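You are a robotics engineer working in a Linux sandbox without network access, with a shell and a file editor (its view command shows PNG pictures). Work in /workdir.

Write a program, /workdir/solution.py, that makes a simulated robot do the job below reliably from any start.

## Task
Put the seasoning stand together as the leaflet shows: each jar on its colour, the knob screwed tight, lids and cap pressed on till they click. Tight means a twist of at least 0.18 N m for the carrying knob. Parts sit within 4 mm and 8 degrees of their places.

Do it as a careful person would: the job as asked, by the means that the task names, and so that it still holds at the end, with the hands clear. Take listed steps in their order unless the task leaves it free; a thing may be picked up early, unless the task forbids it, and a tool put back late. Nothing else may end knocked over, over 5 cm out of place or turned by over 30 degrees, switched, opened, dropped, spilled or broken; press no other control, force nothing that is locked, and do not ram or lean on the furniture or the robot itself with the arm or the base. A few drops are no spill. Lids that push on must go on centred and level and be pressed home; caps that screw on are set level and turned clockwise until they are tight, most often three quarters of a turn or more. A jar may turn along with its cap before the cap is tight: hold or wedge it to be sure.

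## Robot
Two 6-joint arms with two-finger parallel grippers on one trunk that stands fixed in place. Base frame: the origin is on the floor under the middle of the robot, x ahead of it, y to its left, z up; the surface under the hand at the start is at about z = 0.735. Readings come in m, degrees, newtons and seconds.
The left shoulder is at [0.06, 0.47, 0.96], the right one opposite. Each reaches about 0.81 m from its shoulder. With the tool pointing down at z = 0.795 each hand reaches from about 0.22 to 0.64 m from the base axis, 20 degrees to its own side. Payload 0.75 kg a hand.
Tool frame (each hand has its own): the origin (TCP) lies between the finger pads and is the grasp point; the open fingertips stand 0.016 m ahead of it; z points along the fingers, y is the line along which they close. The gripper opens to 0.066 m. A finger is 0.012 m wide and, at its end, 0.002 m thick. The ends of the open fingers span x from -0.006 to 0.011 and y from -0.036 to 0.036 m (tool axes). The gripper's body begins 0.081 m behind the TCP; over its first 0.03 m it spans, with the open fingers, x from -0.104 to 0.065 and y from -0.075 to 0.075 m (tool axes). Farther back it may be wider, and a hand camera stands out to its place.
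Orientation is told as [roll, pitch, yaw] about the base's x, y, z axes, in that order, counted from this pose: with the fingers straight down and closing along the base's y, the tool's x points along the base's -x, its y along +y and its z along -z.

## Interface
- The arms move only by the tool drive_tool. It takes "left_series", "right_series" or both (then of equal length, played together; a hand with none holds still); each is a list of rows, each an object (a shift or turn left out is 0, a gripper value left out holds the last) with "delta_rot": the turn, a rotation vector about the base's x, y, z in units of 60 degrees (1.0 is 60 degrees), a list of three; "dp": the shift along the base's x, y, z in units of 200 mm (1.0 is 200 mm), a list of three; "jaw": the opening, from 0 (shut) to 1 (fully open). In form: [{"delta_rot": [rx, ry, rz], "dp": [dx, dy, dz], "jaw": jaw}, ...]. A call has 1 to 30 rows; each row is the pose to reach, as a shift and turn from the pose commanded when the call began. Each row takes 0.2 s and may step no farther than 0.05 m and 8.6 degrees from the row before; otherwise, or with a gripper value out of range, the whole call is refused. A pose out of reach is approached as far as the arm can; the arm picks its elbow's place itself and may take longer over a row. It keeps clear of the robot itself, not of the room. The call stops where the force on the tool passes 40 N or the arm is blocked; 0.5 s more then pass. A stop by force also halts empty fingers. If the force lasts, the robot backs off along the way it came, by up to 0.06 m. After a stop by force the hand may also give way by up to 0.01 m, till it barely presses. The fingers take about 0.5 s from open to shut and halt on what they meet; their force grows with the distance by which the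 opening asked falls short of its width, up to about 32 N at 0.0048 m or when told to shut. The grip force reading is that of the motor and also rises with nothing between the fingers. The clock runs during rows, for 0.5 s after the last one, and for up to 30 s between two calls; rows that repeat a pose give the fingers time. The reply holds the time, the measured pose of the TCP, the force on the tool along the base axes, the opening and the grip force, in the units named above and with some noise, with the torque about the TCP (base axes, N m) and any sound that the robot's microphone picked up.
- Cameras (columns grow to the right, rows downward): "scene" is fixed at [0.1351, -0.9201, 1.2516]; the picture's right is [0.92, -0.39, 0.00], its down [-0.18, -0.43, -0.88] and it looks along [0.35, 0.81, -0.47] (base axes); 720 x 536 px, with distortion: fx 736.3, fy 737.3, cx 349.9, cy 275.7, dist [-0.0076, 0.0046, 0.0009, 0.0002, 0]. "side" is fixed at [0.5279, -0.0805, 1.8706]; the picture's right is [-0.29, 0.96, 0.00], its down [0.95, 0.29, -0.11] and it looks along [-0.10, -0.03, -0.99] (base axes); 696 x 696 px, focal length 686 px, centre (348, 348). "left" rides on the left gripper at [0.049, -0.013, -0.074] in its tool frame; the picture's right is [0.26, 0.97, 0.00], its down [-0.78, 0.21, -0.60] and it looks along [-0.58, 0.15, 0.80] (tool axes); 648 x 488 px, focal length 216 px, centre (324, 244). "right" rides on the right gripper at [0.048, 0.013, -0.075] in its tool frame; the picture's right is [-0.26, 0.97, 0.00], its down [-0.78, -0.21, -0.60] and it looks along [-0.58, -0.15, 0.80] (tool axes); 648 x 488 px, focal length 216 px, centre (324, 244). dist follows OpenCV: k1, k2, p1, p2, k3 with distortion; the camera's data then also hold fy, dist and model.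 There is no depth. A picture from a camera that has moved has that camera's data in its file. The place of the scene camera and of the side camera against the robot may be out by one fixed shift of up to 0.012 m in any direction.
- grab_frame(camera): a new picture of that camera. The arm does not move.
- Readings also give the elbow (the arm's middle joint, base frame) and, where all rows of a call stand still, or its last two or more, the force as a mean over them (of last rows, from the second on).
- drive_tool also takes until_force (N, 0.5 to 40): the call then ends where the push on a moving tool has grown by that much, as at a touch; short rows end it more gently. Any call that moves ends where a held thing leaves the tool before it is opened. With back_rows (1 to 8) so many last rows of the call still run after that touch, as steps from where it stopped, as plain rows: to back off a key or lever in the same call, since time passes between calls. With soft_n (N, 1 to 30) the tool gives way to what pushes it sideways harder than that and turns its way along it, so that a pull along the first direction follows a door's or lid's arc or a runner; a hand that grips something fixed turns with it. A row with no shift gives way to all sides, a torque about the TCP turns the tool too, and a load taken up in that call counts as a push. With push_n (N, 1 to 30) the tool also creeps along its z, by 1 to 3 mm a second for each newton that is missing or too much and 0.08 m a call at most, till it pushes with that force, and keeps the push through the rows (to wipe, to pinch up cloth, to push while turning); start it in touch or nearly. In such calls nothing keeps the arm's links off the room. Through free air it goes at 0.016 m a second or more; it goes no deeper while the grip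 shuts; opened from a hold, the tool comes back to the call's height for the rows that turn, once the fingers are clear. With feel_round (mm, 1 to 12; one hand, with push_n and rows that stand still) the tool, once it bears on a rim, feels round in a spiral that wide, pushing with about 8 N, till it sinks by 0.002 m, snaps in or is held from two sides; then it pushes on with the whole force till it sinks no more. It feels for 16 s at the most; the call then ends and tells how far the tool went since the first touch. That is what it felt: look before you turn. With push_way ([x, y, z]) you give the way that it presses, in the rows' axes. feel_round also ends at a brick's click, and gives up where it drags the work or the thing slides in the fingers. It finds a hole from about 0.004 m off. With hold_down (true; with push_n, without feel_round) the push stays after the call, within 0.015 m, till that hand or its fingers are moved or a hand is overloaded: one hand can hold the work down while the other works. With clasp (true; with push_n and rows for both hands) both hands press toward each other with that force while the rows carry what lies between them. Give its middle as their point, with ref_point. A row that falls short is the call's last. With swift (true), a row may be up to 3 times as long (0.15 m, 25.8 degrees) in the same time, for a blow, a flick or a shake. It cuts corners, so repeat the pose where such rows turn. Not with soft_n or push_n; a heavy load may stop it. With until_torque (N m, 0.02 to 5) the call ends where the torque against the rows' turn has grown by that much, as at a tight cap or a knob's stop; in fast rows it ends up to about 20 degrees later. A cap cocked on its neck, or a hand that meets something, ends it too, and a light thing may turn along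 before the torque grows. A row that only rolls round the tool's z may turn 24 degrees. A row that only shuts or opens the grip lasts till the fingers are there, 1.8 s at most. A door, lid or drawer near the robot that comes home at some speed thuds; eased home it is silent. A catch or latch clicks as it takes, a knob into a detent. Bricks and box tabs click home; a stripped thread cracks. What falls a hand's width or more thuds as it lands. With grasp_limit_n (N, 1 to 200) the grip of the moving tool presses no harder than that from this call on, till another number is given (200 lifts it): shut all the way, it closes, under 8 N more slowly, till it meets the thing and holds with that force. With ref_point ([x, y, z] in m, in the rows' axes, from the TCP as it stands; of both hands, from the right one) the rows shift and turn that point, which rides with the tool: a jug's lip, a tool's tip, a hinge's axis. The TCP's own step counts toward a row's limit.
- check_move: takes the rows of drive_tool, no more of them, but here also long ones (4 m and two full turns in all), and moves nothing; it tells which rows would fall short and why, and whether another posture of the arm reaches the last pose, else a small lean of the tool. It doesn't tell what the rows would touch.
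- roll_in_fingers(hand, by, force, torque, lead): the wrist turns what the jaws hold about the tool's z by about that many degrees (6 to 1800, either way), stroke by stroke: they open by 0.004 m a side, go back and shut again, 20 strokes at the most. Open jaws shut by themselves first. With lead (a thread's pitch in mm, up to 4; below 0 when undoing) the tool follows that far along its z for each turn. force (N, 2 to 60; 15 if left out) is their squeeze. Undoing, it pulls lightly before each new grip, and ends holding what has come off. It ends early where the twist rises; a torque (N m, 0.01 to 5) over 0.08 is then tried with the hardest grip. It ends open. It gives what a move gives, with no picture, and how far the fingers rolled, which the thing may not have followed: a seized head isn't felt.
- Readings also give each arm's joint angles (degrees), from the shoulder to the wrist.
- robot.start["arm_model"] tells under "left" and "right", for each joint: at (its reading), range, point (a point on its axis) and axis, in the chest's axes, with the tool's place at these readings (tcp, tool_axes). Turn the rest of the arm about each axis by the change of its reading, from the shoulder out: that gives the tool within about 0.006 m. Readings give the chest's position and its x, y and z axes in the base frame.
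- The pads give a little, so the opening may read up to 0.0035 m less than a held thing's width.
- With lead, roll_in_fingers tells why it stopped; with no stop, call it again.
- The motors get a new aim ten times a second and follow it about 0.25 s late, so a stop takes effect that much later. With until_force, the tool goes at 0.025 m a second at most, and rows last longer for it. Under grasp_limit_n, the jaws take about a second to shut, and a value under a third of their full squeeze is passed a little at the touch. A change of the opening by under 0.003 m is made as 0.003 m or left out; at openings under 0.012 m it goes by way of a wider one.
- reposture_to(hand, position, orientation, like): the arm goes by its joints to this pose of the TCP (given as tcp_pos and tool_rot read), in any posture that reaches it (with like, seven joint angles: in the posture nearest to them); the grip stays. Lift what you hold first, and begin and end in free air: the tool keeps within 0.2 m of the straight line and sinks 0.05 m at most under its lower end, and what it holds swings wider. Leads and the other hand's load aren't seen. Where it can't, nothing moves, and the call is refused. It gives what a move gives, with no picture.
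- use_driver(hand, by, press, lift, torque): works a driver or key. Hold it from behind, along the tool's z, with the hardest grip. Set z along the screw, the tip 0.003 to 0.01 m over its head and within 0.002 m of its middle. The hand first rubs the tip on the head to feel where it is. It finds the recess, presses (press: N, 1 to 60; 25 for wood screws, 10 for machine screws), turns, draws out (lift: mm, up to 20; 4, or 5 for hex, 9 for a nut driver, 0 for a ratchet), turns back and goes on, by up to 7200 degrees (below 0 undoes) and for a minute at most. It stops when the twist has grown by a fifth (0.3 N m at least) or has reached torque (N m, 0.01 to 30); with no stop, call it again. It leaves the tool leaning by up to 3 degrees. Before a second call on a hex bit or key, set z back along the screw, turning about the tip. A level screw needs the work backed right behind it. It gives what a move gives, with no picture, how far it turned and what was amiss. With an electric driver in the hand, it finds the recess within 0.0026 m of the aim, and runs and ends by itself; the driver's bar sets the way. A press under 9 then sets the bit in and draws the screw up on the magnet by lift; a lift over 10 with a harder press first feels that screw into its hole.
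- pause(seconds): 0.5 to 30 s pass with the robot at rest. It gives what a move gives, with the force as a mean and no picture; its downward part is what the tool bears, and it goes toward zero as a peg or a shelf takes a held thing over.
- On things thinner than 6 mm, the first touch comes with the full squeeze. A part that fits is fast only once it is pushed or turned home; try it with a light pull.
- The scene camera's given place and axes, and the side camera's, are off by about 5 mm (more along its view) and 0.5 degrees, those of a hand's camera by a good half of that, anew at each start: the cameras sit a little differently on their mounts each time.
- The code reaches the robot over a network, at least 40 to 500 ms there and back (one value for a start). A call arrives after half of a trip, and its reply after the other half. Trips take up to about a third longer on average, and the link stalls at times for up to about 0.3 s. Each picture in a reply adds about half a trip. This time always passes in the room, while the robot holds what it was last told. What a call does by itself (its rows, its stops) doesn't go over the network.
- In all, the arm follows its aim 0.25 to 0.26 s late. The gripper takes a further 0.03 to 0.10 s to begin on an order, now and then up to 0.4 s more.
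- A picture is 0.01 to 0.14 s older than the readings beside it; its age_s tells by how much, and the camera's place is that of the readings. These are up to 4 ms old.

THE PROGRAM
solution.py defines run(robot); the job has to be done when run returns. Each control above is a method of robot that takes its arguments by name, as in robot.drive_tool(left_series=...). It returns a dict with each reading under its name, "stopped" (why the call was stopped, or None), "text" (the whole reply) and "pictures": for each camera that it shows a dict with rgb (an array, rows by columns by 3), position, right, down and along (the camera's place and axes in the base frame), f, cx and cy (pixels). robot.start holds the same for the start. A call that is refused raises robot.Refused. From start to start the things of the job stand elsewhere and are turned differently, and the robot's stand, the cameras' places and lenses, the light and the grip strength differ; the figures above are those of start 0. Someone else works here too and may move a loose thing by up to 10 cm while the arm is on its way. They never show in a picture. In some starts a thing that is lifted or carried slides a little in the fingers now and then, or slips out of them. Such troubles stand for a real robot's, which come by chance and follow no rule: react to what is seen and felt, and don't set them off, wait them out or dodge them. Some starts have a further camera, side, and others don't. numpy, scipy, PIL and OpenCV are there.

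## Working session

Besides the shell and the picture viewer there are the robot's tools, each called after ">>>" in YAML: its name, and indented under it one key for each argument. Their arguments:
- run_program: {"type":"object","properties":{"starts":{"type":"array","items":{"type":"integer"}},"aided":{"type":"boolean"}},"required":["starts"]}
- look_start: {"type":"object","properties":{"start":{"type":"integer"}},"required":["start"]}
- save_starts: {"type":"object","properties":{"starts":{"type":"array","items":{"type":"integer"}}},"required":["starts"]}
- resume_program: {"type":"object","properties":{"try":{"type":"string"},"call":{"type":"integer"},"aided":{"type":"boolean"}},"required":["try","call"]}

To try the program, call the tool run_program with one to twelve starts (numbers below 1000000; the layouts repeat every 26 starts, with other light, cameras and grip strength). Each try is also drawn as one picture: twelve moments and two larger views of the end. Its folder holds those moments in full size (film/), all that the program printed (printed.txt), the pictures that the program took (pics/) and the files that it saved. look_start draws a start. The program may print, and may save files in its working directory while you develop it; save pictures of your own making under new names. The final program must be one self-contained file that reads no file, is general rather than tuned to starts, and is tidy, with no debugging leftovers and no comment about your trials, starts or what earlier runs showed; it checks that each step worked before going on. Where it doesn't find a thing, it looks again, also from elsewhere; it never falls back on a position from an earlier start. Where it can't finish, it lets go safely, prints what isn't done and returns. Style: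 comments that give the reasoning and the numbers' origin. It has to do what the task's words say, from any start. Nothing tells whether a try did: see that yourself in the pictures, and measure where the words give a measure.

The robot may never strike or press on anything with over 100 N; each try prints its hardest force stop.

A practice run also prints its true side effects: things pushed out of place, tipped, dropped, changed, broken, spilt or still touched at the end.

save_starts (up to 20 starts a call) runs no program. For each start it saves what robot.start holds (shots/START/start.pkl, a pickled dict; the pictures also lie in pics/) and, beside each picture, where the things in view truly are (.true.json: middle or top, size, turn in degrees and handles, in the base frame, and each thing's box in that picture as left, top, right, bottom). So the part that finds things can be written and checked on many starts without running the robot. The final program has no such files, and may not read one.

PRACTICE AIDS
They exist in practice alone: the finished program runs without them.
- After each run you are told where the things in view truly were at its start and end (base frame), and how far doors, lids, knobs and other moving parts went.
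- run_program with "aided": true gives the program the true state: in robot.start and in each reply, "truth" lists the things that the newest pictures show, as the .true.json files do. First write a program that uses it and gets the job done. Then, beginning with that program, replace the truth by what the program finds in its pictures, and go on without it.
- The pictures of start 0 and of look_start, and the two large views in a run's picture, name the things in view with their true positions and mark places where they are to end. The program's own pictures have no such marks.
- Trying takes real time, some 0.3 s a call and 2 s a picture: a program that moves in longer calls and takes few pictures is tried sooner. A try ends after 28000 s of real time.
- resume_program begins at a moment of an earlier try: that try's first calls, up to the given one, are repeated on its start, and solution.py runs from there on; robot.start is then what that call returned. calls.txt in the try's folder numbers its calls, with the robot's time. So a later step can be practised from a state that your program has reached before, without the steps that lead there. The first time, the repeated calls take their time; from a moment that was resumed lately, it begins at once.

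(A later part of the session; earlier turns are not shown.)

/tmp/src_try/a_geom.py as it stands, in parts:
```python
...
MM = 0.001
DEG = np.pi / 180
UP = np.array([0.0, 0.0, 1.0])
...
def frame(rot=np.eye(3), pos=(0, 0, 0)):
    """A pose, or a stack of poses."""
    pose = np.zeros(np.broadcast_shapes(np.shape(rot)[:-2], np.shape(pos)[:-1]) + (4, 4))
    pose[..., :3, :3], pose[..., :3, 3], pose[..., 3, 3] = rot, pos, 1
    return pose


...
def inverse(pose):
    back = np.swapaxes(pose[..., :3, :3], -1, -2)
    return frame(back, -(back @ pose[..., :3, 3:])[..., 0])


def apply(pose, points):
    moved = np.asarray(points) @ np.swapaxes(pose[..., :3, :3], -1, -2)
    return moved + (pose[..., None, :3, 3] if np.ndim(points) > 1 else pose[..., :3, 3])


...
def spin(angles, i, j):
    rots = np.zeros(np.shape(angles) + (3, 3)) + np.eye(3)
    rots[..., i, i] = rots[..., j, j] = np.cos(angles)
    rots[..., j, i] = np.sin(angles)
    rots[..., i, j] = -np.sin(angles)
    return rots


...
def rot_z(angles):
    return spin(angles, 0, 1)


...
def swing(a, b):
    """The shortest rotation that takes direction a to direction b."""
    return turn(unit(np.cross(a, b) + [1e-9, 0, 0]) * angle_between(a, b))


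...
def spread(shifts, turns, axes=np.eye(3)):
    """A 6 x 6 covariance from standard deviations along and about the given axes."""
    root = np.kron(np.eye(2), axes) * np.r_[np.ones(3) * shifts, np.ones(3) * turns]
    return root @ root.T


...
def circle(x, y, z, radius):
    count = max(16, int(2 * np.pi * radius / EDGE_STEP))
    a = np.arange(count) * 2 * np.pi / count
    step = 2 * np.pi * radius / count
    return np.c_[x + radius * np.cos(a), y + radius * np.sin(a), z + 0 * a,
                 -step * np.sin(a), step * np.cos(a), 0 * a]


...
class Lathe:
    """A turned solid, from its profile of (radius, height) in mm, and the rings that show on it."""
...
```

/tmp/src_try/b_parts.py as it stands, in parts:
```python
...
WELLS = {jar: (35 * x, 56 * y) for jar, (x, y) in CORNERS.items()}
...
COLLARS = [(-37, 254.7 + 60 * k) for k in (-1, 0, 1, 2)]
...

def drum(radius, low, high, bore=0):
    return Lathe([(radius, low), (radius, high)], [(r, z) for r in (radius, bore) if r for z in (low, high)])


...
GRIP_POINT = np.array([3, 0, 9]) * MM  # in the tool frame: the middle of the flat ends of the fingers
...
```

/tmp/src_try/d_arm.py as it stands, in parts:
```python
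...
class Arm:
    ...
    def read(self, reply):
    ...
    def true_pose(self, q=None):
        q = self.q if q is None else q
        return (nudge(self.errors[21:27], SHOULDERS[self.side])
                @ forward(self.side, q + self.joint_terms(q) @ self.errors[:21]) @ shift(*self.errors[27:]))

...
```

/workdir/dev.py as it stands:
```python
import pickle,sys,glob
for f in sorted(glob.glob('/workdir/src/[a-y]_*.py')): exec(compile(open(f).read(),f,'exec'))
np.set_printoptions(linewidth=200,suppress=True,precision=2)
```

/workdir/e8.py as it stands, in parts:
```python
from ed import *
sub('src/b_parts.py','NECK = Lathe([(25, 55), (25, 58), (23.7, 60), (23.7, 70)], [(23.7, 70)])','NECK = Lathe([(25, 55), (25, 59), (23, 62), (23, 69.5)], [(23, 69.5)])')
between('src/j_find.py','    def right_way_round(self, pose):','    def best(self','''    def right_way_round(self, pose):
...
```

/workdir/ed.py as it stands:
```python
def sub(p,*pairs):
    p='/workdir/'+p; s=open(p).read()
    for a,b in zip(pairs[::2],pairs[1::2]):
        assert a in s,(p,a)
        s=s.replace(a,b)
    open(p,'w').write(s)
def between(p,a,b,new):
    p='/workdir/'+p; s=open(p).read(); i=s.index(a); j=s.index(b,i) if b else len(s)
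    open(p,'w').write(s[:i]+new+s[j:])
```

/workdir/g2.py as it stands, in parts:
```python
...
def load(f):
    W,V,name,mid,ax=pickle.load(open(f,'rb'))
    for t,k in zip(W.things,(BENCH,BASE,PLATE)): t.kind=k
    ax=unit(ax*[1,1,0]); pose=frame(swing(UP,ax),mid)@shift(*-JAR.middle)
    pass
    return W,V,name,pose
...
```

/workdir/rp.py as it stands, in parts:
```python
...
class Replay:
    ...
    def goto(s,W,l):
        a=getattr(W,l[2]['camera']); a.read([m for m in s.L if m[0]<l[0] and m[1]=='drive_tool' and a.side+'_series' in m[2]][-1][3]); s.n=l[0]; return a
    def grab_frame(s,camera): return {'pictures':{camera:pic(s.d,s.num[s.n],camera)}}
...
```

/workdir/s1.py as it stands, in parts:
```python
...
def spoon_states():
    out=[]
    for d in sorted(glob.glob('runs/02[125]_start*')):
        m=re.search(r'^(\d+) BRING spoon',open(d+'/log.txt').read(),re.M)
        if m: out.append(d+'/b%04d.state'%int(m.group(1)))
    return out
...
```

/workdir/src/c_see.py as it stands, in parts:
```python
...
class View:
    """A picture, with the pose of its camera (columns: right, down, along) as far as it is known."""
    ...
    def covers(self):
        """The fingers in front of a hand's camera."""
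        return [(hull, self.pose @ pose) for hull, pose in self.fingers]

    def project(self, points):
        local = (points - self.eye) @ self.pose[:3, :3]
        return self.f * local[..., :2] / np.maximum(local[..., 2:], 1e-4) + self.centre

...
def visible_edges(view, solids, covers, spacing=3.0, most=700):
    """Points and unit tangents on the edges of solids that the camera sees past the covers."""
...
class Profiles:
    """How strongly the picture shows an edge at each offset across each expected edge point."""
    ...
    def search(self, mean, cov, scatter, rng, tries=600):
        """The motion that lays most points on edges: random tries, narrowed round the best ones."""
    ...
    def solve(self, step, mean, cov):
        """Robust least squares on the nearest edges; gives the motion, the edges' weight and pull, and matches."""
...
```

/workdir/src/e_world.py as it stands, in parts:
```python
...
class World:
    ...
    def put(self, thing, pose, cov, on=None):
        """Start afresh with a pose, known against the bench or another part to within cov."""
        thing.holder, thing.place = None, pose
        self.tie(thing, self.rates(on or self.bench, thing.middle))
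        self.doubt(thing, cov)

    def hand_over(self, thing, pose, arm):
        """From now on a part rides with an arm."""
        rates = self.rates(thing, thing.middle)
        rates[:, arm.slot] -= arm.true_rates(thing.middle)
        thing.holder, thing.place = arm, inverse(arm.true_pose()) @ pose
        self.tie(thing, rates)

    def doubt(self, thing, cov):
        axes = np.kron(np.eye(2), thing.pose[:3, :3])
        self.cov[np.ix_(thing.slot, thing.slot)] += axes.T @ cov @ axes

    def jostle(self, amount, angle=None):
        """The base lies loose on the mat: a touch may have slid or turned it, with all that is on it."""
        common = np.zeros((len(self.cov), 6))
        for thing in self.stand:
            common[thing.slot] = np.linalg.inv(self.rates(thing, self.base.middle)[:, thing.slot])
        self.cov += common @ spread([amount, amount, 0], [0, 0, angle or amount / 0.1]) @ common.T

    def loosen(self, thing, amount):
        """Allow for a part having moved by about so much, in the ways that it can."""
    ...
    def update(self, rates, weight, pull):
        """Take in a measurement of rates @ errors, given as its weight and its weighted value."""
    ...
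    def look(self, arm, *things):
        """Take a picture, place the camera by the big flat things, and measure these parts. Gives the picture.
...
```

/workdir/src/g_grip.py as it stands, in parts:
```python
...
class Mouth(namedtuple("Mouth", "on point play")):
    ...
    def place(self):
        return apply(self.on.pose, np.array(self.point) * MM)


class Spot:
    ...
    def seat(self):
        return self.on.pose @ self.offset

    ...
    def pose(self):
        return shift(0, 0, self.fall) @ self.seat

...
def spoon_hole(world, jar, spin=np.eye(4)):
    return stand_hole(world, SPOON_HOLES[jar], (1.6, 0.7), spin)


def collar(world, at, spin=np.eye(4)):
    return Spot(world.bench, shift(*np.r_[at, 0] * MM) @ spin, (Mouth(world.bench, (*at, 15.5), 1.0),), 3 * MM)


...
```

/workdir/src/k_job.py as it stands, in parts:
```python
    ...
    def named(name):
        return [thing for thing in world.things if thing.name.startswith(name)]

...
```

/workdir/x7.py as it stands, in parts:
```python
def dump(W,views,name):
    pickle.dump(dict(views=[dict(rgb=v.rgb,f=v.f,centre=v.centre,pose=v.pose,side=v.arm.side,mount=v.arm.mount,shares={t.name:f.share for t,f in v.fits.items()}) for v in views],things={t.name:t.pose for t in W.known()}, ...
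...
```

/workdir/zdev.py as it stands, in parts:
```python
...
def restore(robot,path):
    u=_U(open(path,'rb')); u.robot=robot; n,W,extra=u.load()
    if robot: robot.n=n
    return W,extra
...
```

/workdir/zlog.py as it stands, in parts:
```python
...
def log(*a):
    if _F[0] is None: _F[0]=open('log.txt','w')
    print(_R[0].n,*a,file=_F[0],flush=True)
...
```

View /workdir/v/a.png

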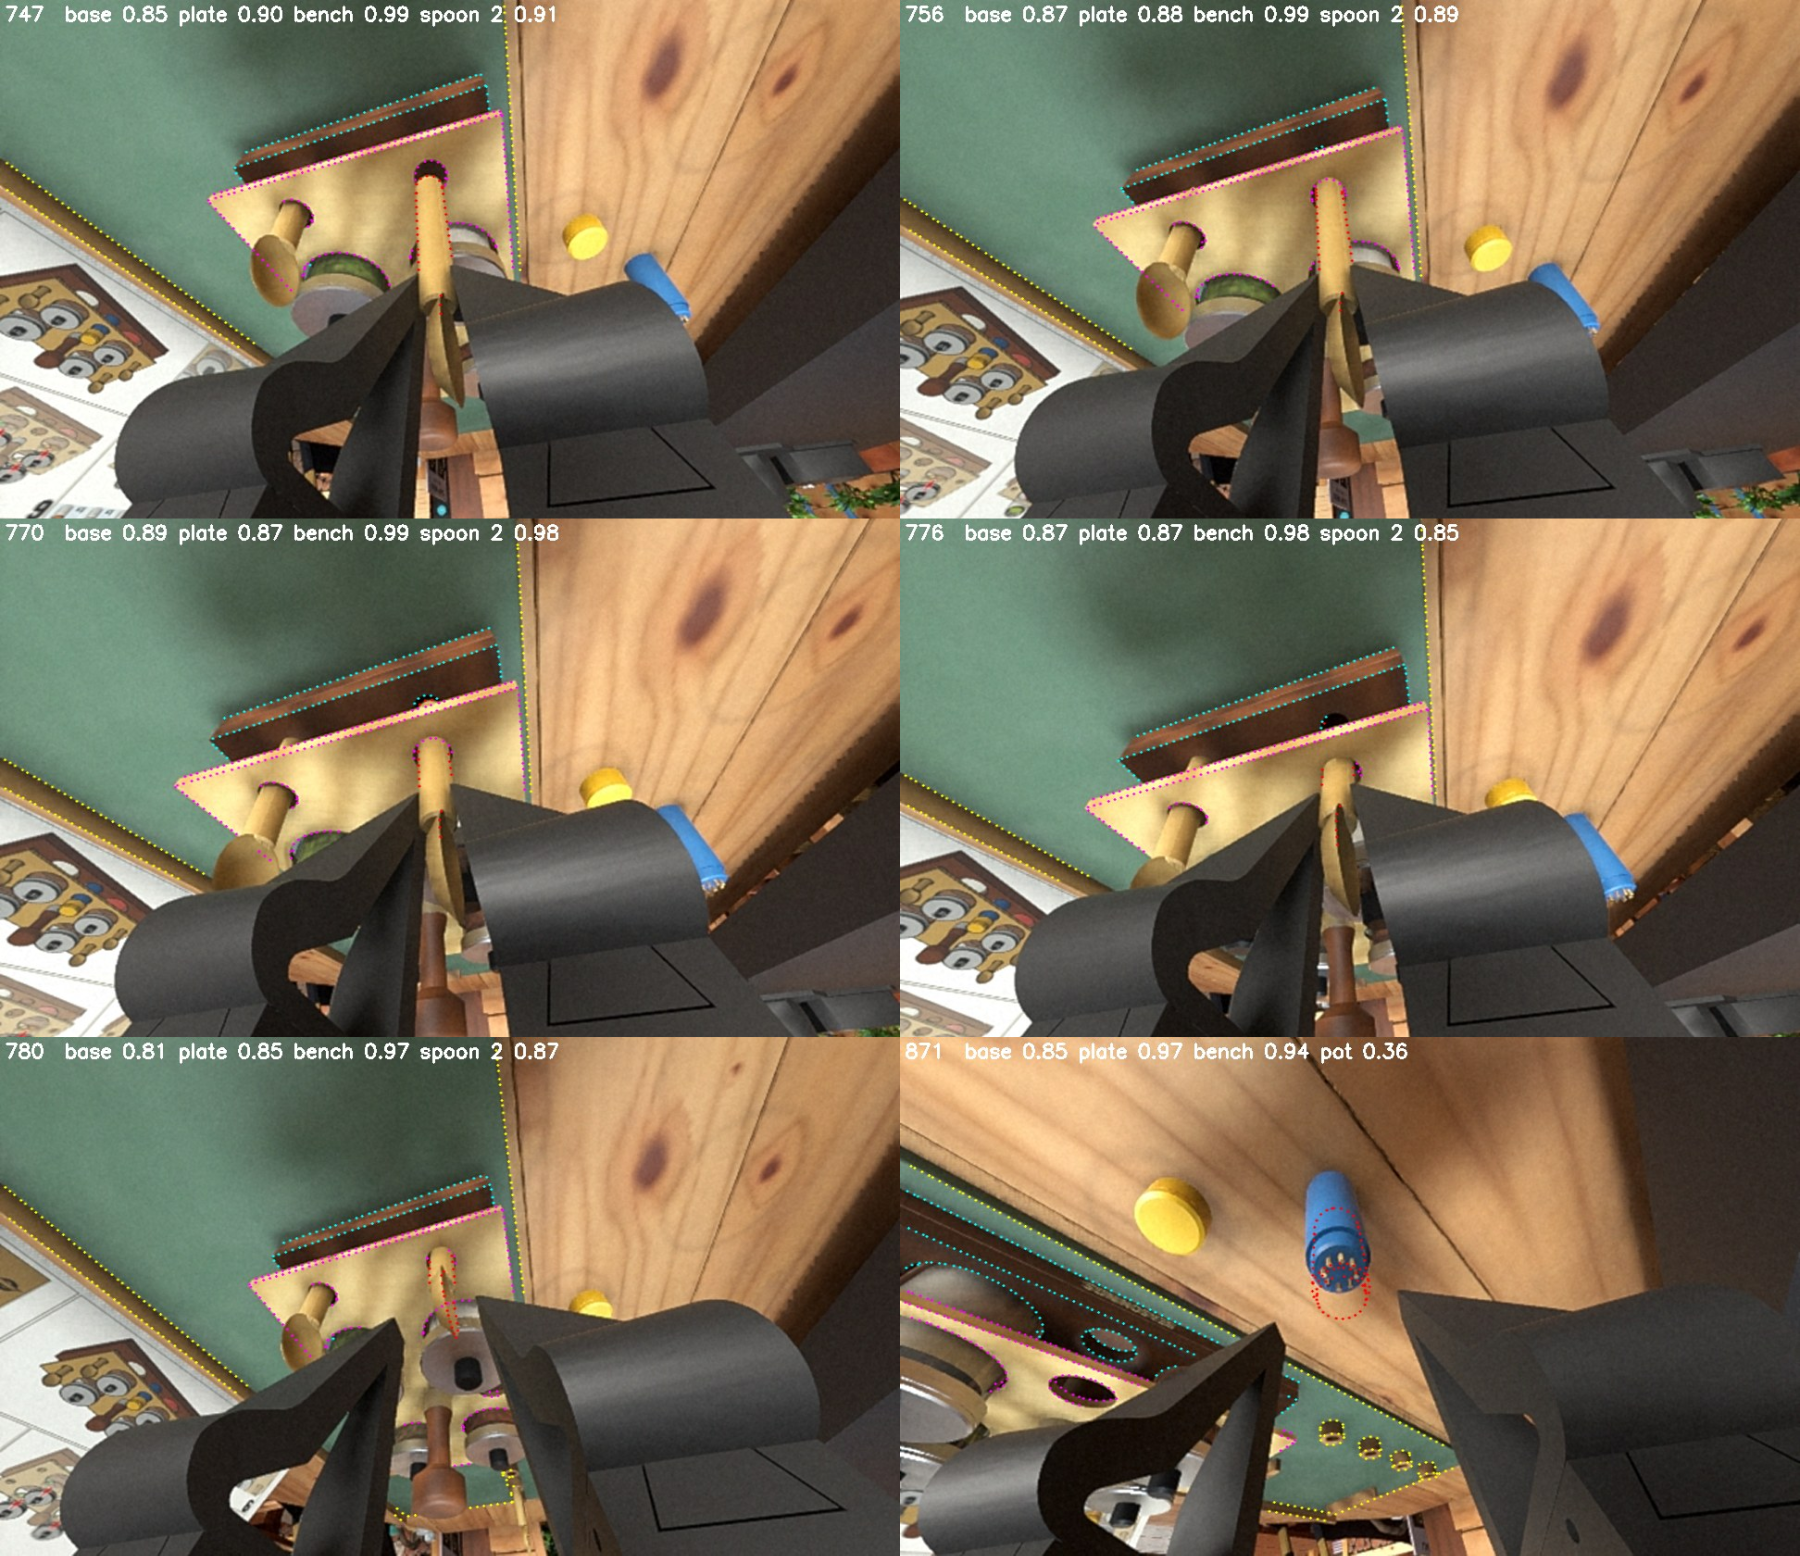

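```bash
cd /workdir && cat g6.py g7.py; cat > u1.py <<'E'
import re,glob,numpy as np
rows=[]
for f in sorted(glob.glob('runs/02[1256]_start*/log.txt')):
    cur=None
    for l in open(f):
        m=re.match(r'(\d+) TAKE spoon \d\(z1.0\): (\w+) .*pitch (-?\d+).*to \[(.*?)\]',l)
        if m: cur=dict(run=f[5:17],n=m[1],side=m[2],pitch=int(m[3]),d=[],circ=[],sunk=0); continue
        if ' TAKE ' in l: cur=None
        if not cur: continue
        m=re.search(r'(held|in \w+).* ?foot \[(.*?)\] axis \[(.*?)\]',l)
        if m:
            p=np.array(m[2].split(),float); a=np.sin(np.radians(np.array(m[3].split(),float)))
            cur['d'].append((m[1],round(float(-(p-[3,0,9])@a),1),round(float(np.degrees(np.arcsin(a[0]))),1)))
        if 'circled' in l: cur['circ'].append(len(cur['d']))
        if 'DONE' in l:
            m=re.search(r'TRUE d\[(.*?)\] tilt (\d+)',l); cur['true']=(m[1].split(),m[2]) if m else None; rows.append(cur); cur=None
R=[r for r in rows if [d[0] for d in r['d']]==['held','in plate','in base']]
D=np.array([[d[1] for d in r['d']] for r in R]); A=np.array([[d[2] for d in r['d']] for r in R])
print(len(R),D.mean(0),D.std(0),D.min(0),D.max(0)); print((A-A[:,:1]).mean(0),(A-A[:,:1]).std(0))
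for s in('left','right'):
    k=np.array([r['side']==s for r in R]); print(s,k.sum(),D[k].mean(0),D[k].std(0))
import collections
print('circles plate',collections.Counter(r['circ'].count(1) for r in R)); print('circles base',collections.Counter(r['circ'].count(2) for r in R))
for r in R:
    if r['circ'].count(2)>2 or abs(r['d'][2][1]-63)>4.5: print(r)
E
python u1.py
```

```text
# save the views of a search after a drop:  run, last call of the search, number of pictures, name
from rp import *
def grab(run,n,count,name):
    d=f'/workdir/runs/{run}'; st=[int(os.path.basename(f)[1:5]) for f in glob.glob(d+'/b*.state')]
    R=Replay(run); shots=[l for l in R.shots if l[0]<=n][-count:]
    nxt=min([s for s in st if s>=n] or [max(st)])
    W,_=restore(R,f'{d}/b{max(s for s in st if s<shots[0][0]):04d}.state')
    t=next(t for t in W.things if t.name==name); t.place=t.holder=None; t.mouths=()
    if t in W.stand: W.stand.remove(t)
    V=[]
    for l in shots:
        v=W.look(R.goto(W,l)); V.append((v,inverse(W.bench.pose)@v.pose))
    for v,p in V: v.pose=W.bench.pose@p; v.arm=v.fits=None
    tr=[x for l in R.L if shots[0][0]-1<=l[0]<=n for x in l[3].get('truth') or []]
    pl=[x for x in tr if 'plate' in x['name']][-1]; off=W.plate.middle-pl['centre']
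    T=[x for x in tr if name.split()[0] in x['name'] and ('lid' in x['name'])==(t.kind is LID)]; T=[x for x in T if x['tilt']>30] or T
    for v,_ in V:
        for k in ('edge_map','past_fingers'): v.__dict__.pop(k,None)
    W.robot=R; dev.save(W,f'{d}/drop{n}',([v for v,_ in V],name,T and (T[-1]['centre']+off,T[-1]['tilt'],T[-1]['yaw'])))
if __name__=='__main__':
    dev.Rec=Replay
    for a in sys.argv[1:]:
        s,n,c,name=a.split(':'); grab('023_start'+s,int(n),int(c),name.replace('_',' ')); print(a,flush=True)
from rp import *
def loadd(f):
    W,(V,name,T)=restore(None,f); return W,V,next(t for t in W.things if t.name==name),T
if __name__=='__main__':
  rows=[]
  for f in sys.argv[1:]:
    W,V,t,T=loadd(f); print(f,t.name,T); c=T[0]; row=[]
    for v in V:
        u=v.project(c); R=int(0.07*v.f/np.linalg.norm(c-v.eye))
        row.append(cv2.resize(cv2.getRectSubPix(v.rgb,(2*R,2*R),tuple(map(float,u.clip(0,v.size-1)))),(220,220),interpolation=cv2.INTER_CUBIC))
    rows.append(np.hstack(row+[0*row[0]]*(7-len(row))))
  cv2.imwrite('v/a.png',np.vstack(rows)[...,::-1])
186 [62.94247312 63.24408602 63.19516129] [0.96957607 1.26855793 1.46126629] [60.1 60.2 60.1] [65.6 67.4 68.6]
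[0.         0.25913978 0.58172043] [0.         1.17498447 2.15650784]
left 110 [62.99727273 63.09818182 63.08181818] [0.92446142 1.18390585 1.45347119]
right 76 [62.86315789 63.45526316 63.35921053] [1.02621457 1.35436864 1.45694143]
circles plate Counter({0: 151, 1: 31, 2: 3, 6: 1})
circles base Counter({0: 137, 1: 40, 2: 7, 4: 1, 3: 1})
{'run': '025_start200', 'n': '660', 'side': 'left', 'pitch': 27, 'd': [('held', 63.2, -26.7), ('in plate', 63.1, -26.9), ('in base', 65.7, -38.5)], 'circ': [2, 2, 2, 2], 'sunk': 0, 'true': (['-10.', '9.', '9.'], '13')}
{'run': '026_start214', 'n': '731', 'side': 'right', 'pitch': 18, 'd': [('held', 65.3, -17.8), ('in plate', 67.4, -18.0), ('in base', 68.1, -11.4)], 'circ': [2, 2, 2], 'sunk': 0, 'true': (['3.', '-4.', '9.'], '8')}
{'run': '026_start236', 'n': '802', 'side': 'left', 'pitch': 18, 'd': [('held', 64.2, -18.4), ('in plate', 64.4, -18.7), ('in base', 68.6, -21.7)], 'circ': [1], 'sunk': 0, 'true': (['-1.', '3.', '2.'], '6')}
```

```bash
cd /workdir && python - <<'E'
import cv2,numpy as np,glob,sys
from rp import *
R=Replay('026_start214'); ims=[]
for n in (738,745,747,756,770,776):
    im=cv2.imread(f'{R.d}/pics/{R.num[n]:03d}_right.png'); c=cv2.resize(im[100:320,265:365],None,fx=3,fy=3,interpolation=cv2.INTER_CUBIC)
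    s=cv2.resize(cv2.imread(f'{R.d}/s{n:04d}.jpg')[150:480,397:547],None,fx=2,fy=2)
    cv2.putText(c,str(n),(5,22),0,0.7,(255,255,255),2); ims.append(np.vstack([c,s]))
cv2.imwrite('v/a.png',np.hstack(ims))
E
```

```text
(no output)
```

View /workdir/v/a.png

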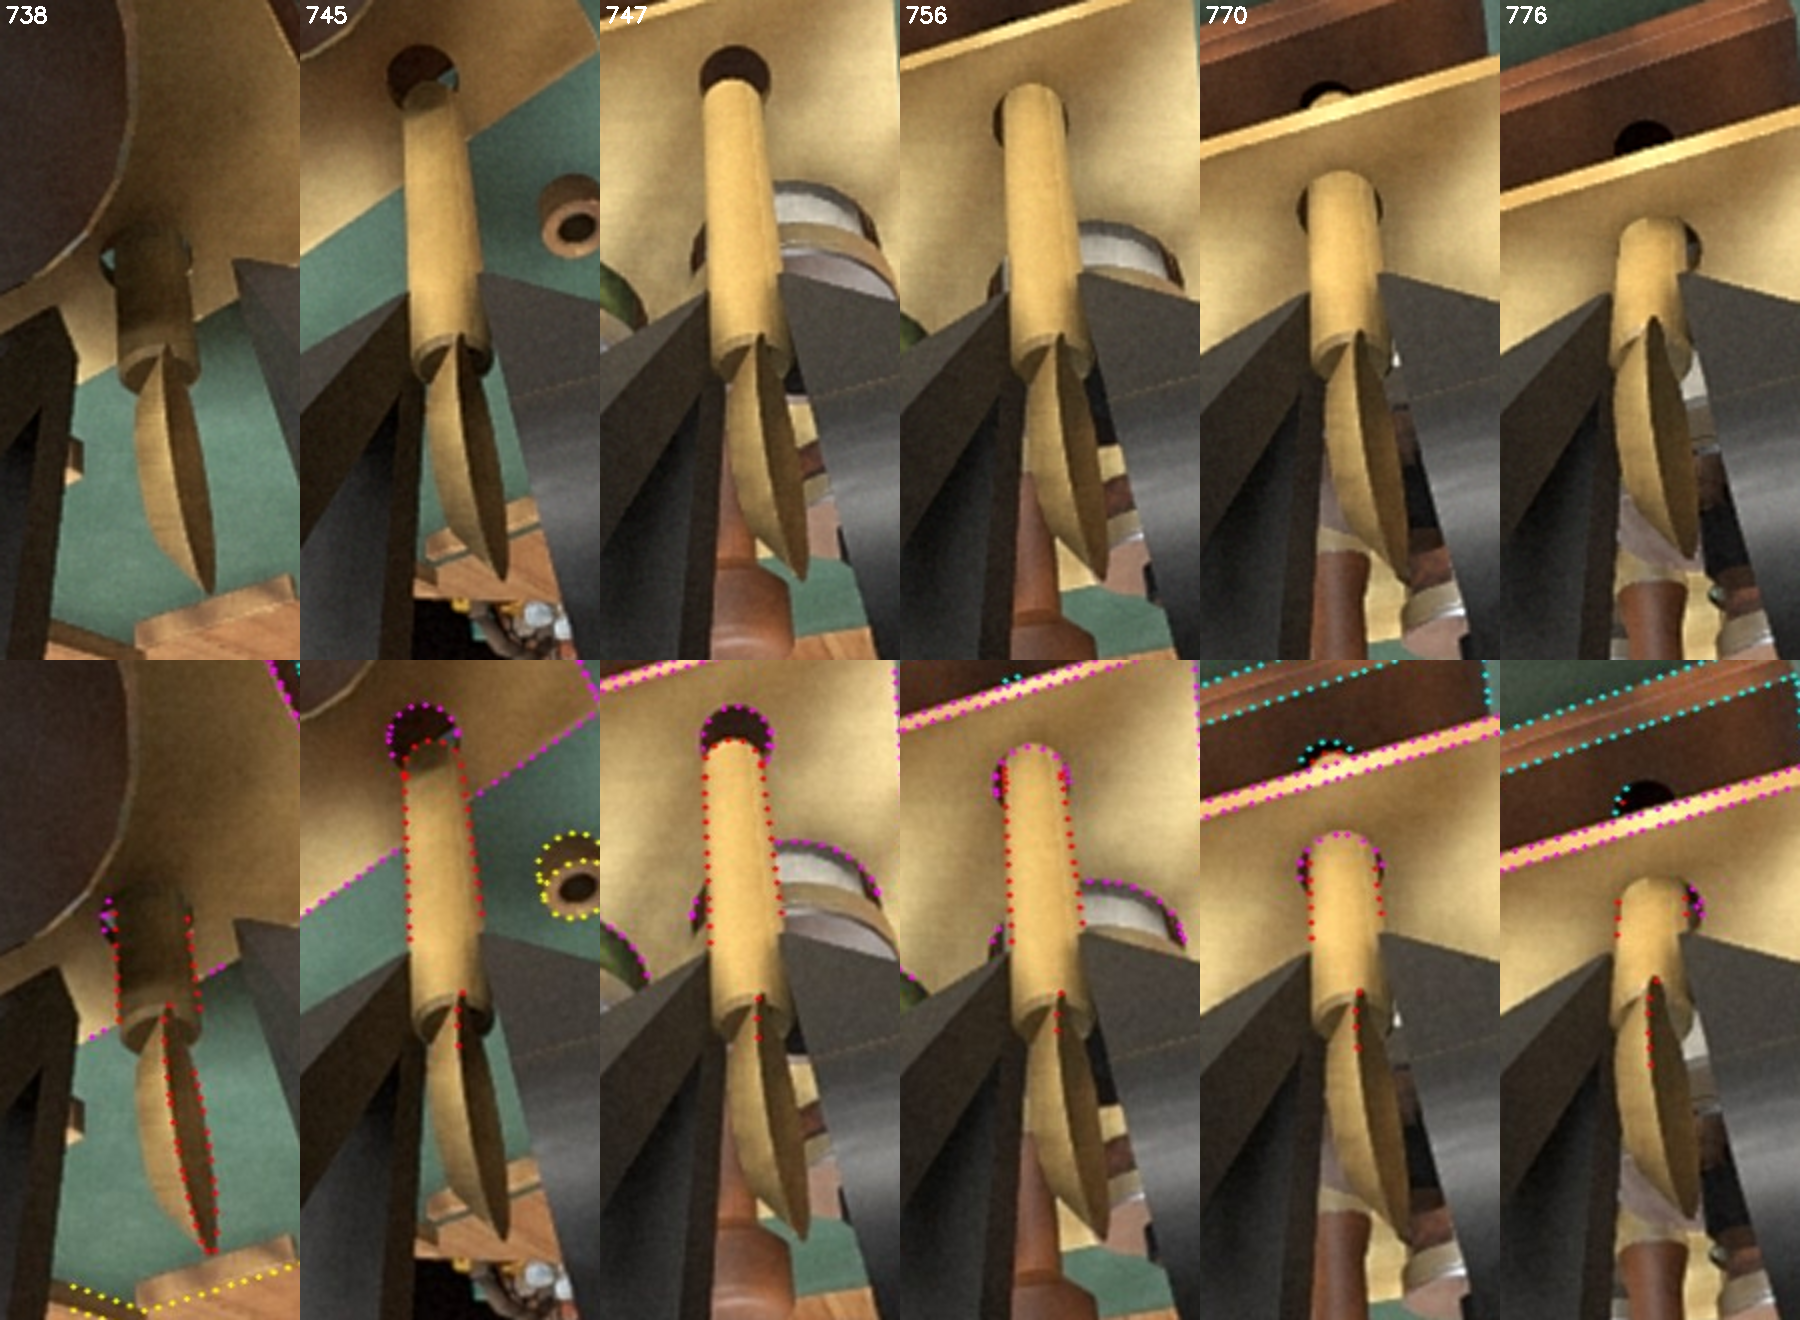

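```bash
cd /workdir && cat > u2.py <<'E'
"replay the looks of logged spoon carries; compare with the truth"
from rp import *
import re
dev.Rec=Replay
def brings():
    out=[]
    for d in sorted(glob.glob('runs/02[1256]_start*')):
        L=open(d+'/log.txt').read().split('\n'); idx=[i for i,l in enumerate(L) if ' BRING ' in l]+[len(L)]
        for i,j in zip(idx,idx[1:]):
            if 'BRING spoon' in L[i] and not any('RECOVER' in l or 'Trace' in l for l in L[i:j]) and not any(re.search(r'DONE spoon \d foot \[ *-4\d',l) for l in L[i:j]): out.append((d[5:],L[i:j]))
    return out
def truth(R,n,W,t):
    tr=[l[3].get('truth') for l in R.L if l[0]==n][0] or []
    pl=[x for x in tr if 'plate' in x['name']]; sp=[x for x in tr if 'spoon' in x['name']]
    if not pl or not sp: return None
    c=apply(t.pose,[0,0,0.0515])-W.plate.middle+pl[0]['centre']; x=min(sp,key=lambda x:np.linalg.norm(x['centre']-c))
    return np.r_[(c-x['centre'])/MM,np.arccos(t.pose[2,2])/DEG,x['tilt']]
def replay(run,lines,each=None):
    R=Replay(run); n0=int(lines[0].split()[0]); W,_=restore(R,f'{R.d}/b{n0:04d}.state'); shots={l[0]:l for l in R.shots}; out=[]; prev=''
    for i,l in enumerate(lines):
        m=re.match(r'\d+ TAKE (spoon \d)\(.*?\): (\w+) .*to \[(.*?)\]',l)
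        if m: t=named(W,m[1]); arm=getattr(W,m[2]); k=0; to=np.array(m[3].split(),float)*MM
        if re.match(r'\d+ +look',l):
            n=int(l.split()[0]); k+=1; last='DONE' in lines[i+1]; things=[t]
            if k==1: W.loosen(t,0.5*MM)
            if k==4:
                g=[x for x in R.L if x[0]<n and x[1]=='drive_tool'][-2]; arm.read(g[3]); pose=arm.true_pose()
                aside=apply(inverse(pose)@t.pose,[0,0,0.063])[1]; W.hand_over(t,frame(pos=-aside*pose[:3,1])@t.pose,arm); W.doubt(t,spread(0.8*MM,1*DEG)); arm.held=t
                if t in W.stand: W.stand.remove(t); W.jostle(1*MM)
            R.goto(W,shots[n])
            if k>=4 and not last:
                a=1*MM if k<=5 else 0.7*MM if 'sunk' in prev or 'circled' in prev else 0.15*MM
                W.loosen(t,a)
                if k>4: W.jostle(a/2); things=[W.base,t]
            if last:
                yaw=np.arctan2(*(inverse(W.base.pose)@t.pose)[1::-1,0]); spots=[spoon_hole(W,j,frame(rot_z(yaw))) for j in WELLS]+[collar(W,at,frame(rot_z(yaw))) for at in COLLARS]
                s=min(spots,key=lambda s:np.linalg.norm(s.seat[:3,3]-to)); W.put(t,s.seat,spread(0.8*MM,np.array([1.2,1.2,6])*DEG),s.on); arm.held=None
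                if s.on is W.base: W.stand.append(t); W.jostle(0.5*MM); things=[W.base,t]
            v=W.look(arm,*things); f=v.fits[t]
            stage='free' if last else 'take' if k<4 else 'held' if k<6 else 'peck' if a>0.5*MM else 'hover'
            out.append((run,n,arm.side,stage,f.share,f.count,truth(R,n,W,t),-(t.place[:3,3]-GRIP_POINT)@t.place[:3,2]/MM if t.holder else 0))
            if each: each(W,v,t,n,stage)
        if 'look' not in l or True: prev=l
    return out
if __name__=='__main__':
    B=[b for b in brings() if b[0]=='026_start214'][1:2]
    for b in B:
        for r in replay(*b): print(r)
    print(len(brings()))
E
export OMP_NUM_THREADS=1 OPENBLAS_NUM_THREADS=1; time python u2.py
```

```text
('026_start214', 694, 'left', 'take', np.float64(0.8403386603176014), 56, array([-0.8,  0.1,  0.3,  0.4,  0. ]), 0)
('026_start214', 696, 'left', 'take', np.float64(0.8420281227993488), 70, array([-0.9,  0. ,  0.2,  0.3,  0. ]), 0)
('026_start214', 698, 'left', 'take', np.float64(0.917015865437712), 91, array([-0.9, -0. ,  0.9,  0.1,  0. ]), 0)
('026_start214', 701, 'left', 'held', np.float64(0.9052335738981561), 89, array([-0.4, -0.4,  0.5,  0.2,  0. ]), np.float64(61.0006734393293))
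('026_start214', 703, 'left', 'held', np.float64(0.9528693322990527), 89, array([ 0.3, -0.5,  0.7,  0.5,  0. ]), np.float64(60.93318388441567))
('026_start214', 707, 'left', 'hover', np.float64(0.942791752266708), 88, array([ 0.1, -0.6,  0.6,  1.1,  1. ]), np.float64(60.8880427177878))
('026_start214', 709, 'left', 'hover', np.float64(0.9410294440221046), 90, array([-0.5, -0.1,  0.4,  1. ,  1. ]), np.float64(60.97725700810217))
('026_start214', 711, 'left', 'peck', np.float64(0.9483118477642661), 81, array([ 0.2, -0.5,  0.3,  0.9,  0. ]), np.float64(60.8050940314745))
('026_start214', 717, 'left', 'hover', np.float64(0.9515351488036804), 66, array([-0.1,  0. ,  0.6,  0.3,  0. ]), np.float64(60.79242066375825))
('026_start214', 721, 'left', 'hover', np.float64(0.9516114705852323), 66, array([-0.1,  0.4,  1. ,  0.5,  0. ]), np.float64(60.60160726452155))
('026_start214', 725, 'left', 'hover', np.float64(0.9504230853330176), 62, array([-0.1, -0. ,  0.8,  0.5,  1. ]), np.float64(60.70925262419325))
('026_start214', 727, 'left', 'peck', np.float64(0.9252152272882038), 58, array([0.1, 1.1, 0.5, 0.7, 1. ]), np.float64(60.601523374052945))
('026_start214', 731, 'left', 'free', np.float64(0.8665459449642636), 48, array([-0.2,  0.2,  0.6,  0.3,  0. ]), 0)
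('026_start214', 734, 'right', 'take', np.float64(0.9178857946606709), 49, array([0.2, 0.2, 0.9, 0.1, 0. ]), 0)
('026_start214', 736, 'right', 'take', np.float64(0.9335548070913592), 59, array([0.2, 0.1, 1. , 0.1, 0. ]), 0)
('026_start214', 738, 'right', 'take', np.float64(0.9398383835955801), 72, array([0.4, 0.3, 1. , 0.1, 0. ]), 0)
('026_start214', 745, 'right', 'held', np.float64(0.8703668654791038), 55, array([0.3, 0.2, 0.5, 0.9, 0. ]), np.float64(65.46082526235644))
('026_start214', 747, 'right', 'held', np.float64(0.9099669736579443), 56, array([ 1.6,  0.6, -0.8,  0.7,  1. ]), np.float64(66.31320687320937))
('026_start214', 751, 'right', 'hover', np.float64(0.8577593223081196), 54, array([ 1.9,  1.4, -1.5,  1.2,  1. ]), np.float64(67.00338530200013))
('026_start214', 753, 'right', 'hover', np.float64(0.8718951560356538), 56, array([ 2. ,  1.9, -1.8,  1.5,  1. ]), np.float64(67.4651426055901))
('026_start214', 756, 'right', 'peck', np.float64(0.8866512713472339), 45, array([ 1.7,  2.5, -2.3,  0.9,  1. ]), np.float64(67.41049605833506))
('026_start214', 762, 'right', 'hover', np.float64(0.9665086235532694), 26, array([ 2.2,  1.8, -1.6,  0.3,  1. ]), np.float64(67.46614420375217))
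('026_start214', 766, 'right', 'hover', np.float64(0.9885146479729071), 28, array([ 1.8,  1.8, -2.3,  0.7,  1. ]), np.float64(67.55856454567197))
('026_start214', 770, 'right', 'hover', np.float64(0.9799947270071767), 28, array([ 2. ,  1.5, -1.5,  0.9,  1. ]), np.float64(67.57450361906822))
('026_start214', 776, 'right', 'peck', np.float64(0.845596790345406), 21, array([ 0.5, -0.5, -3. ,  5.2, 11. ]), np.float64(68.17529859851138))
('026_start214', 780, 'right', 'free', np.float64(0.8761129309018462), 42, array([ 1.4,  2.3, -9.7,  1.1,  8. ]), 0)
111
real	0m4.434s
user	0m4.195s
sys	0m0.119s
```

```bash
cd /workdir && python - <<'E'
from ed import *
sub('src/b_parts.py','''def drum(''','''class Bowl(Hull):
    """Half an ellipsoid that is hollow toward -x, from its middle and its half axes in mm."""

    def __init__(self, middle, axes):
        self.middle, self.axes = np.array(middle) * MM, np.array(axes) * MM
        ball = rot_z(np.arange(0, 91, 30) * DEG) @ spin(np.arange(12)[:, None] * 30 * DEG, 1, 2).swapaxes(0, 1)
        super().__init__(middle + axes * ball)

    def edges(self, eye):
        """Scaled to a ball of radius one, both its rim and its outline are circles."""
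        eye, ring = (eye - self.middle) / self.axes, circle(0, 0, 0, 15 * MM) / (15 * MM)
        near = 1 / np.linalg.norm(eye)
        outline = (ring * np.sqrt(1 - near ** 2) + [0, 0, near, 0, 0, 0]) @ np.kron(np.eye(2), swing(UP, eye)).T
        rows = np.vstack([ring[:, [2, 0, 1, 5, 3, 4]], outline[outline[:, 0] > 0]])
        return rows * np.tile(self.axes, 2) + np.r_[self.middle, 0, 0, 0]


def drum(''')
sub('src/b_parts.py','''        ball = rot_z(np.arange(0, 91, 30) * DEG) @ spin(np.arange(12)[:, None] * 30 * DEG, 1, 2).swapaxes(0, 1)
        super().__init__(middle + axes * ball)
''','''        ball = [(np.sin(a), np.cos(a) * np.cos(b), np.cos(a) * np.sin(b))
                for a in np.arange(4) * 30 * DEG for b in np.arange(10) * 36 * DEG]
        super().__init__(np.array(ball) * axes + middle)
''')
E
cat > u3.py <<'E'
# collect close views of spoons, with the old model's pose, for calibrating the shape
from u2 import *
out=[]
def each(W,v,t,n,stage):
    if stage in('take','held'):
        P=t.pose; u=v.project(apply(P,[[0,0,0],[0,0,0.104]])); 
        cov=W.covers(v,t); w=View.__new__(View); w.__dict__.update({k:v.__dict__[k] for k in('f','centre','pose','rgb','size','fingers')})
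        out.append((w,P,[(s,p) for s,p in cov if not isinstance(s,(Bowl,Wire))],stage,v.arm.side))
for b in brings()[::5]: replay(*b,each)
class P(pickle.Pickler): pass
import types
for c in (View,Hull,Slab,Lathe): c.__module__='dev'
pickle.dump(out,open('spv.pkl','wb')); print(len(out))
E
export OMP_NUM_THREADS=1 OPENBLAS_NUM_THREADS=1; time python u3.py; ls -la spv.pkl
cat > u4.py <<'E'
from rp import *
D=pickle.load(open('spv.pkl','rb'))
def shapes(top=69.5,x=-3,zc=86.5,a=7,b=12.9,c=17.2,r=6): return [Lathe([(r,0),(r,top)],[(r,0),(r,top)]),Bowl((x,0,zc),(a,b,c))]
if __name__=='__main__':
    S=shapes(); ims=[]
    for v,P,cov,st,side in D[2::5][:12]:
        u=v.project(apply(P,[0,0,0.075])); x0,y0=(u-[50,90]).astype(int); k=3
        im=cv2.resize(cv2.getRectSubPix(v.rgb[...,::-1].copy(),(100,180),(x0+49.5,y0+89.5)),None,fx=k,fy=k,interpolation=cv2.INTER_CUBIC)
        p,_=visible_edges(v,[(s,P) for s in S],cov,spacing=4)
        for w in (v.project(p)-[x0,y0]+0.5)*k-0.5: cv2.circle(im,(int(w[0]*16),int(w[1]*16)),16,(0,0,255),-1,cv2.LINE_AA,4)
        ims.append(im)
    cv2.imwrite('v/a.png',np.vstack([np.hstack(ims[:6]),np.hstack(ims[6:])]))
E
python u4.py
```

```text
135
-rw-r--r-- 1 agent agent 129261810 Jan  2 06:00 spv.pkl
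real	0m47.842s
user	0m46.122s
sys	0m0.517s
```

View /workdir/v/a.png

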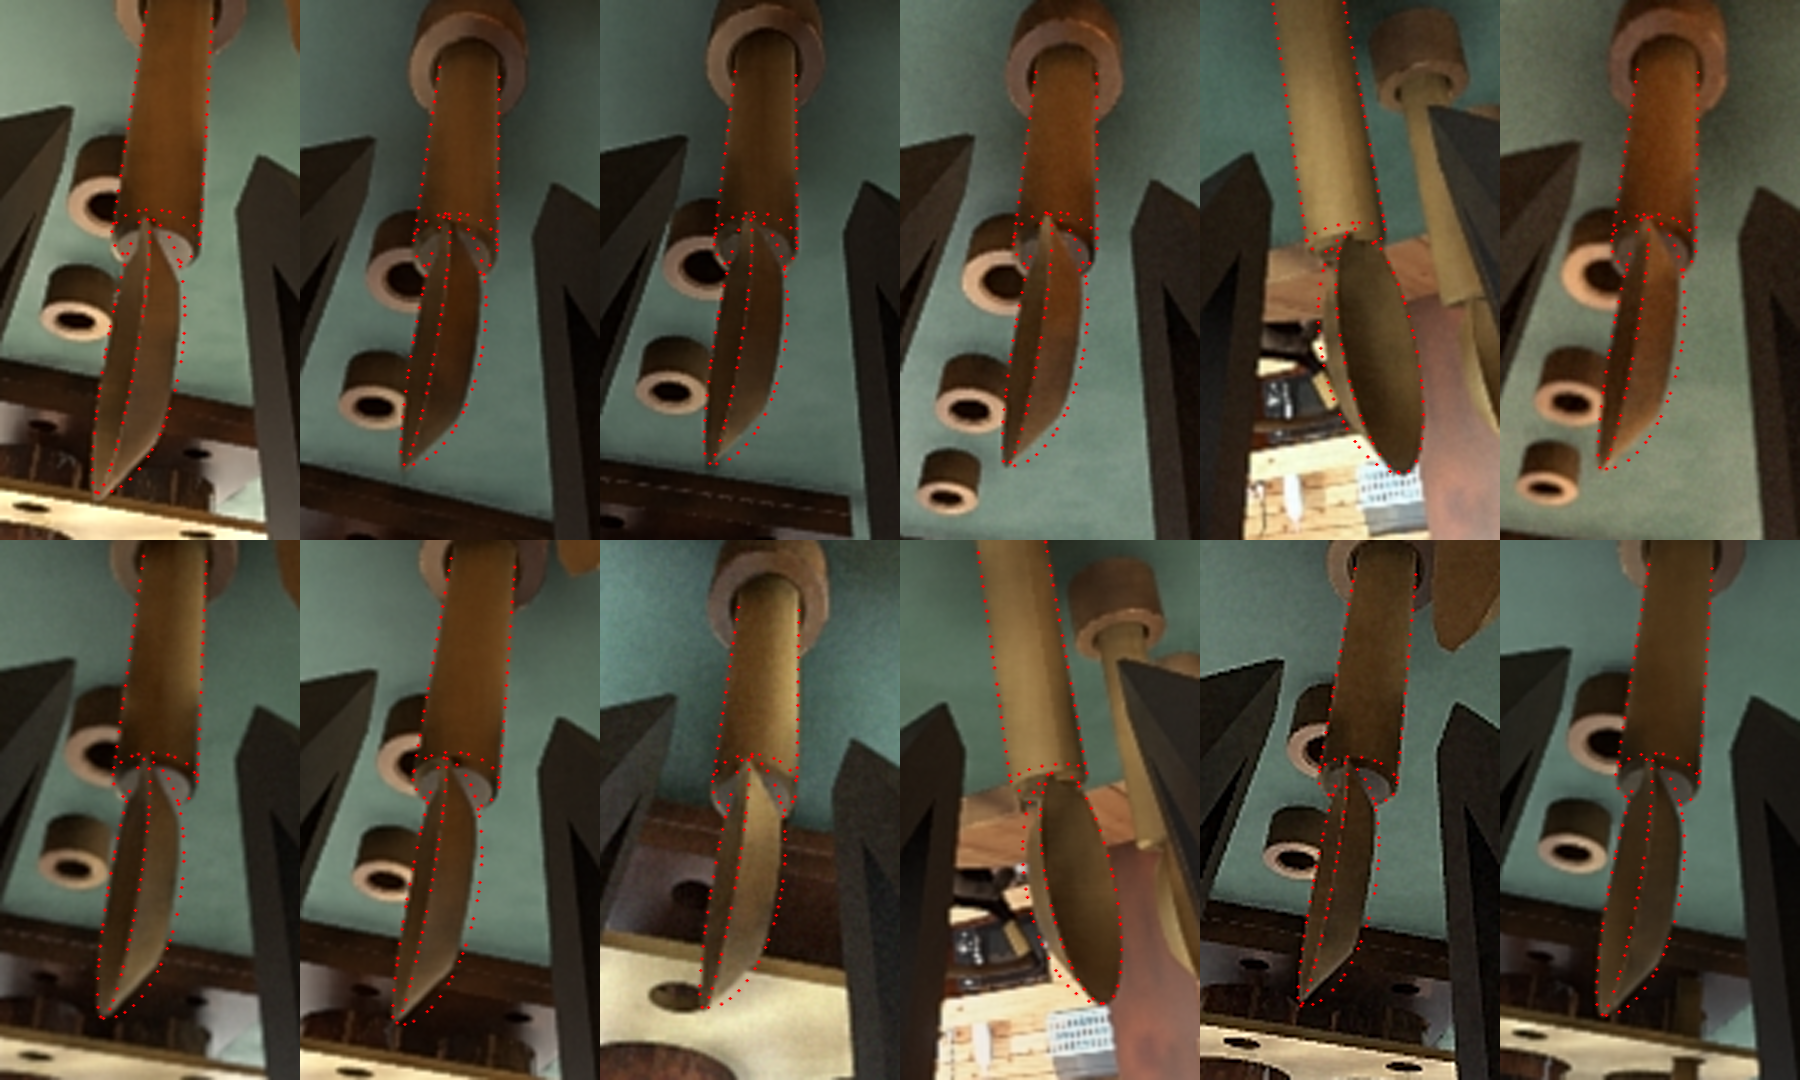

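```bash
cd /workdir && python - <<'E'
from ed import *
between('src/b_parts.py','class Bowl(Hull):','def drum(','''class Warped:
    """A shape with its x, y and z axes laid along three given vectors, of any length, and its origin moved (mm)."""

    def __init__(self, shape, axes, origin):
        self.shape, self.there = shape, frame(np.transpose(axes), np.array(origin) * MM)
        self.back = np.linalg.inv(self.there)

    def edges(self, eye):
        rows = self.shape.edges(apply(self.back, eye))
        return np.c_[apply(self.there, rows[:, :3]), rows[:, 3:] @ self.there[:3, :3].T]

    def blocks(self, points, eye, skin):
        return self.shape.blocks(apply(self.back, points), apply(self.back, eye), skin)


''')
E
cat > u4.py <<'E'
from rp import *
D=pickle.load(open('spv.pkl','rb'))
def shapes(top=72,x=-3,zc=86.5,d=6,b=12.9,c=17.2,r2=7.5,r=6,x0=0):
    pr=[(b,0),(r2,d)]
    return [Lathe([(r,0),(r,top)],[(r,0),(r,top)]),Warped(Lathe(pr,pr),[(0,0,c/b),(0,1,0),(1,0,0)],(x,0,zc))]
def show(S,PP):
    ims=[]
    for (v,P,cov,st,side),P in list(zip(D,PP))[2::5][:12]:
        u=v.project(apply(P,[0,0,0.075])); x0,y0=(u-[50,90]).astype(int); k=3
        im=cv2.resize(cv2.getRectSubPix(v.rgb[...,::-1].copy(),(100,180),(x0+49.5,y0+89.5)),None,fx=k,fy=k,interpolation=cv2.INTER_CUBIC)
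        p,_=visible_edges(v,[(s,P) for s in S],cov,spacing=4)
        for w in (v.project(p)-[x0,y0]+0.5)*k-0.5: cv2.circle(im,(int(w[0]*16),int(w[1]*16)),16,(0,0,255),-1,cv2.LINE_AA,4)
        ims.append(im)
    cv2.imwrite('v/a.png',np.vstack([np.hstack(ims[:6]),np.hstack(ims[6:])]))
if __name__=='__main__':
    from functools import cached_property
    for v,*_ in D: v.__class__=type('V',(View,),{'smooth':cv2.GaussianBlur(v.rgb.astype(np.float32),(0,0),0.6)}) if v in [d[0] for d in D[::2]] else View
    rng=np.random.default_rng(0)
    def score(p):
        S=shapes(**p); s=[]
        for v,P,cov,st,side in D[::2]:
            pts,tan=visible_edges(v,[(x,P) for x in S],cov,spacing=2)
            pr=Profiles(v,pts,tan,apply(P,[0,0,0.05]),4); s.append(pr.solve(np.zeros(6),np.zeros(6),spread(0.5*MM,1*DEG))[3].mean())
        return np.mean(s)
    p=dict(top=72,x=-3,zc=86.5,d=6,b=12.9,c=17.2,r2=7.5,r=6); best=score(p); print(best)
    for st in (0.8,0.5,0.3,0.3,0.15,0.15):
        for k in p:
            for sg in (1,-1):
                while True:
                    q=dict(p); q[k]+=sg*st; s=score(q)
                    if s<=best: break
                    p,best=q,s
        print({k:round(v,2) for k,v in p.items()},best,flush=True)
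    show(shapes(**p),[d[1] for d in D])
E
export OMP_NUM_THREADS=1 OPENBLAS_NUM_THREADS=1; time python u4.py
```

```text
0.7794565906300697
{'top': 70.4, 'x': -3, 'zc': 86.5, 'd': 5.2, 'b': 12.9, 'c': 18.0, 'r2': 7.5, 'r': 6} 0.8526981176763925
{'top': 70.4, 'x': -3, 'zc': 86.5, 'd': 5.2, 'b': 12.9, 'c': 17.5, 'r2': 7.5, 'r': 6} 0.8528323721999375
{'top': 70.4, 'x': -3, 'zc': 86.5, 'd': 5.2, 'b': 12.9, 'c': 17.8, 'r2': 7.8, 'r': 6} 0.8539088665715852
{'top': 70.4, 'x': -3, 'zc': 86.5, 'd': 5.2, 'b': 12.9, 'c': 17.5, 'r2': 7.8, 'r': 6} 0.8551158830862633
{'top': 70.55, 'x': -3, 'zc': 86.65, 'd': 5.05, 'b': 12.9, 'c': 17.5, 'r2': 7.95, 'r': 6} 0.8573868680742042
{'top': 70.55, 'x': -3, 'zc': 86.65, 'd': 5.05, 'b': 12.9, 'c': 17.5, 'r2': 7.95, 'r': 6} 0.8573868680742042
real	0m22.910s
user	0m22.524s
sys	0m0.180s
```

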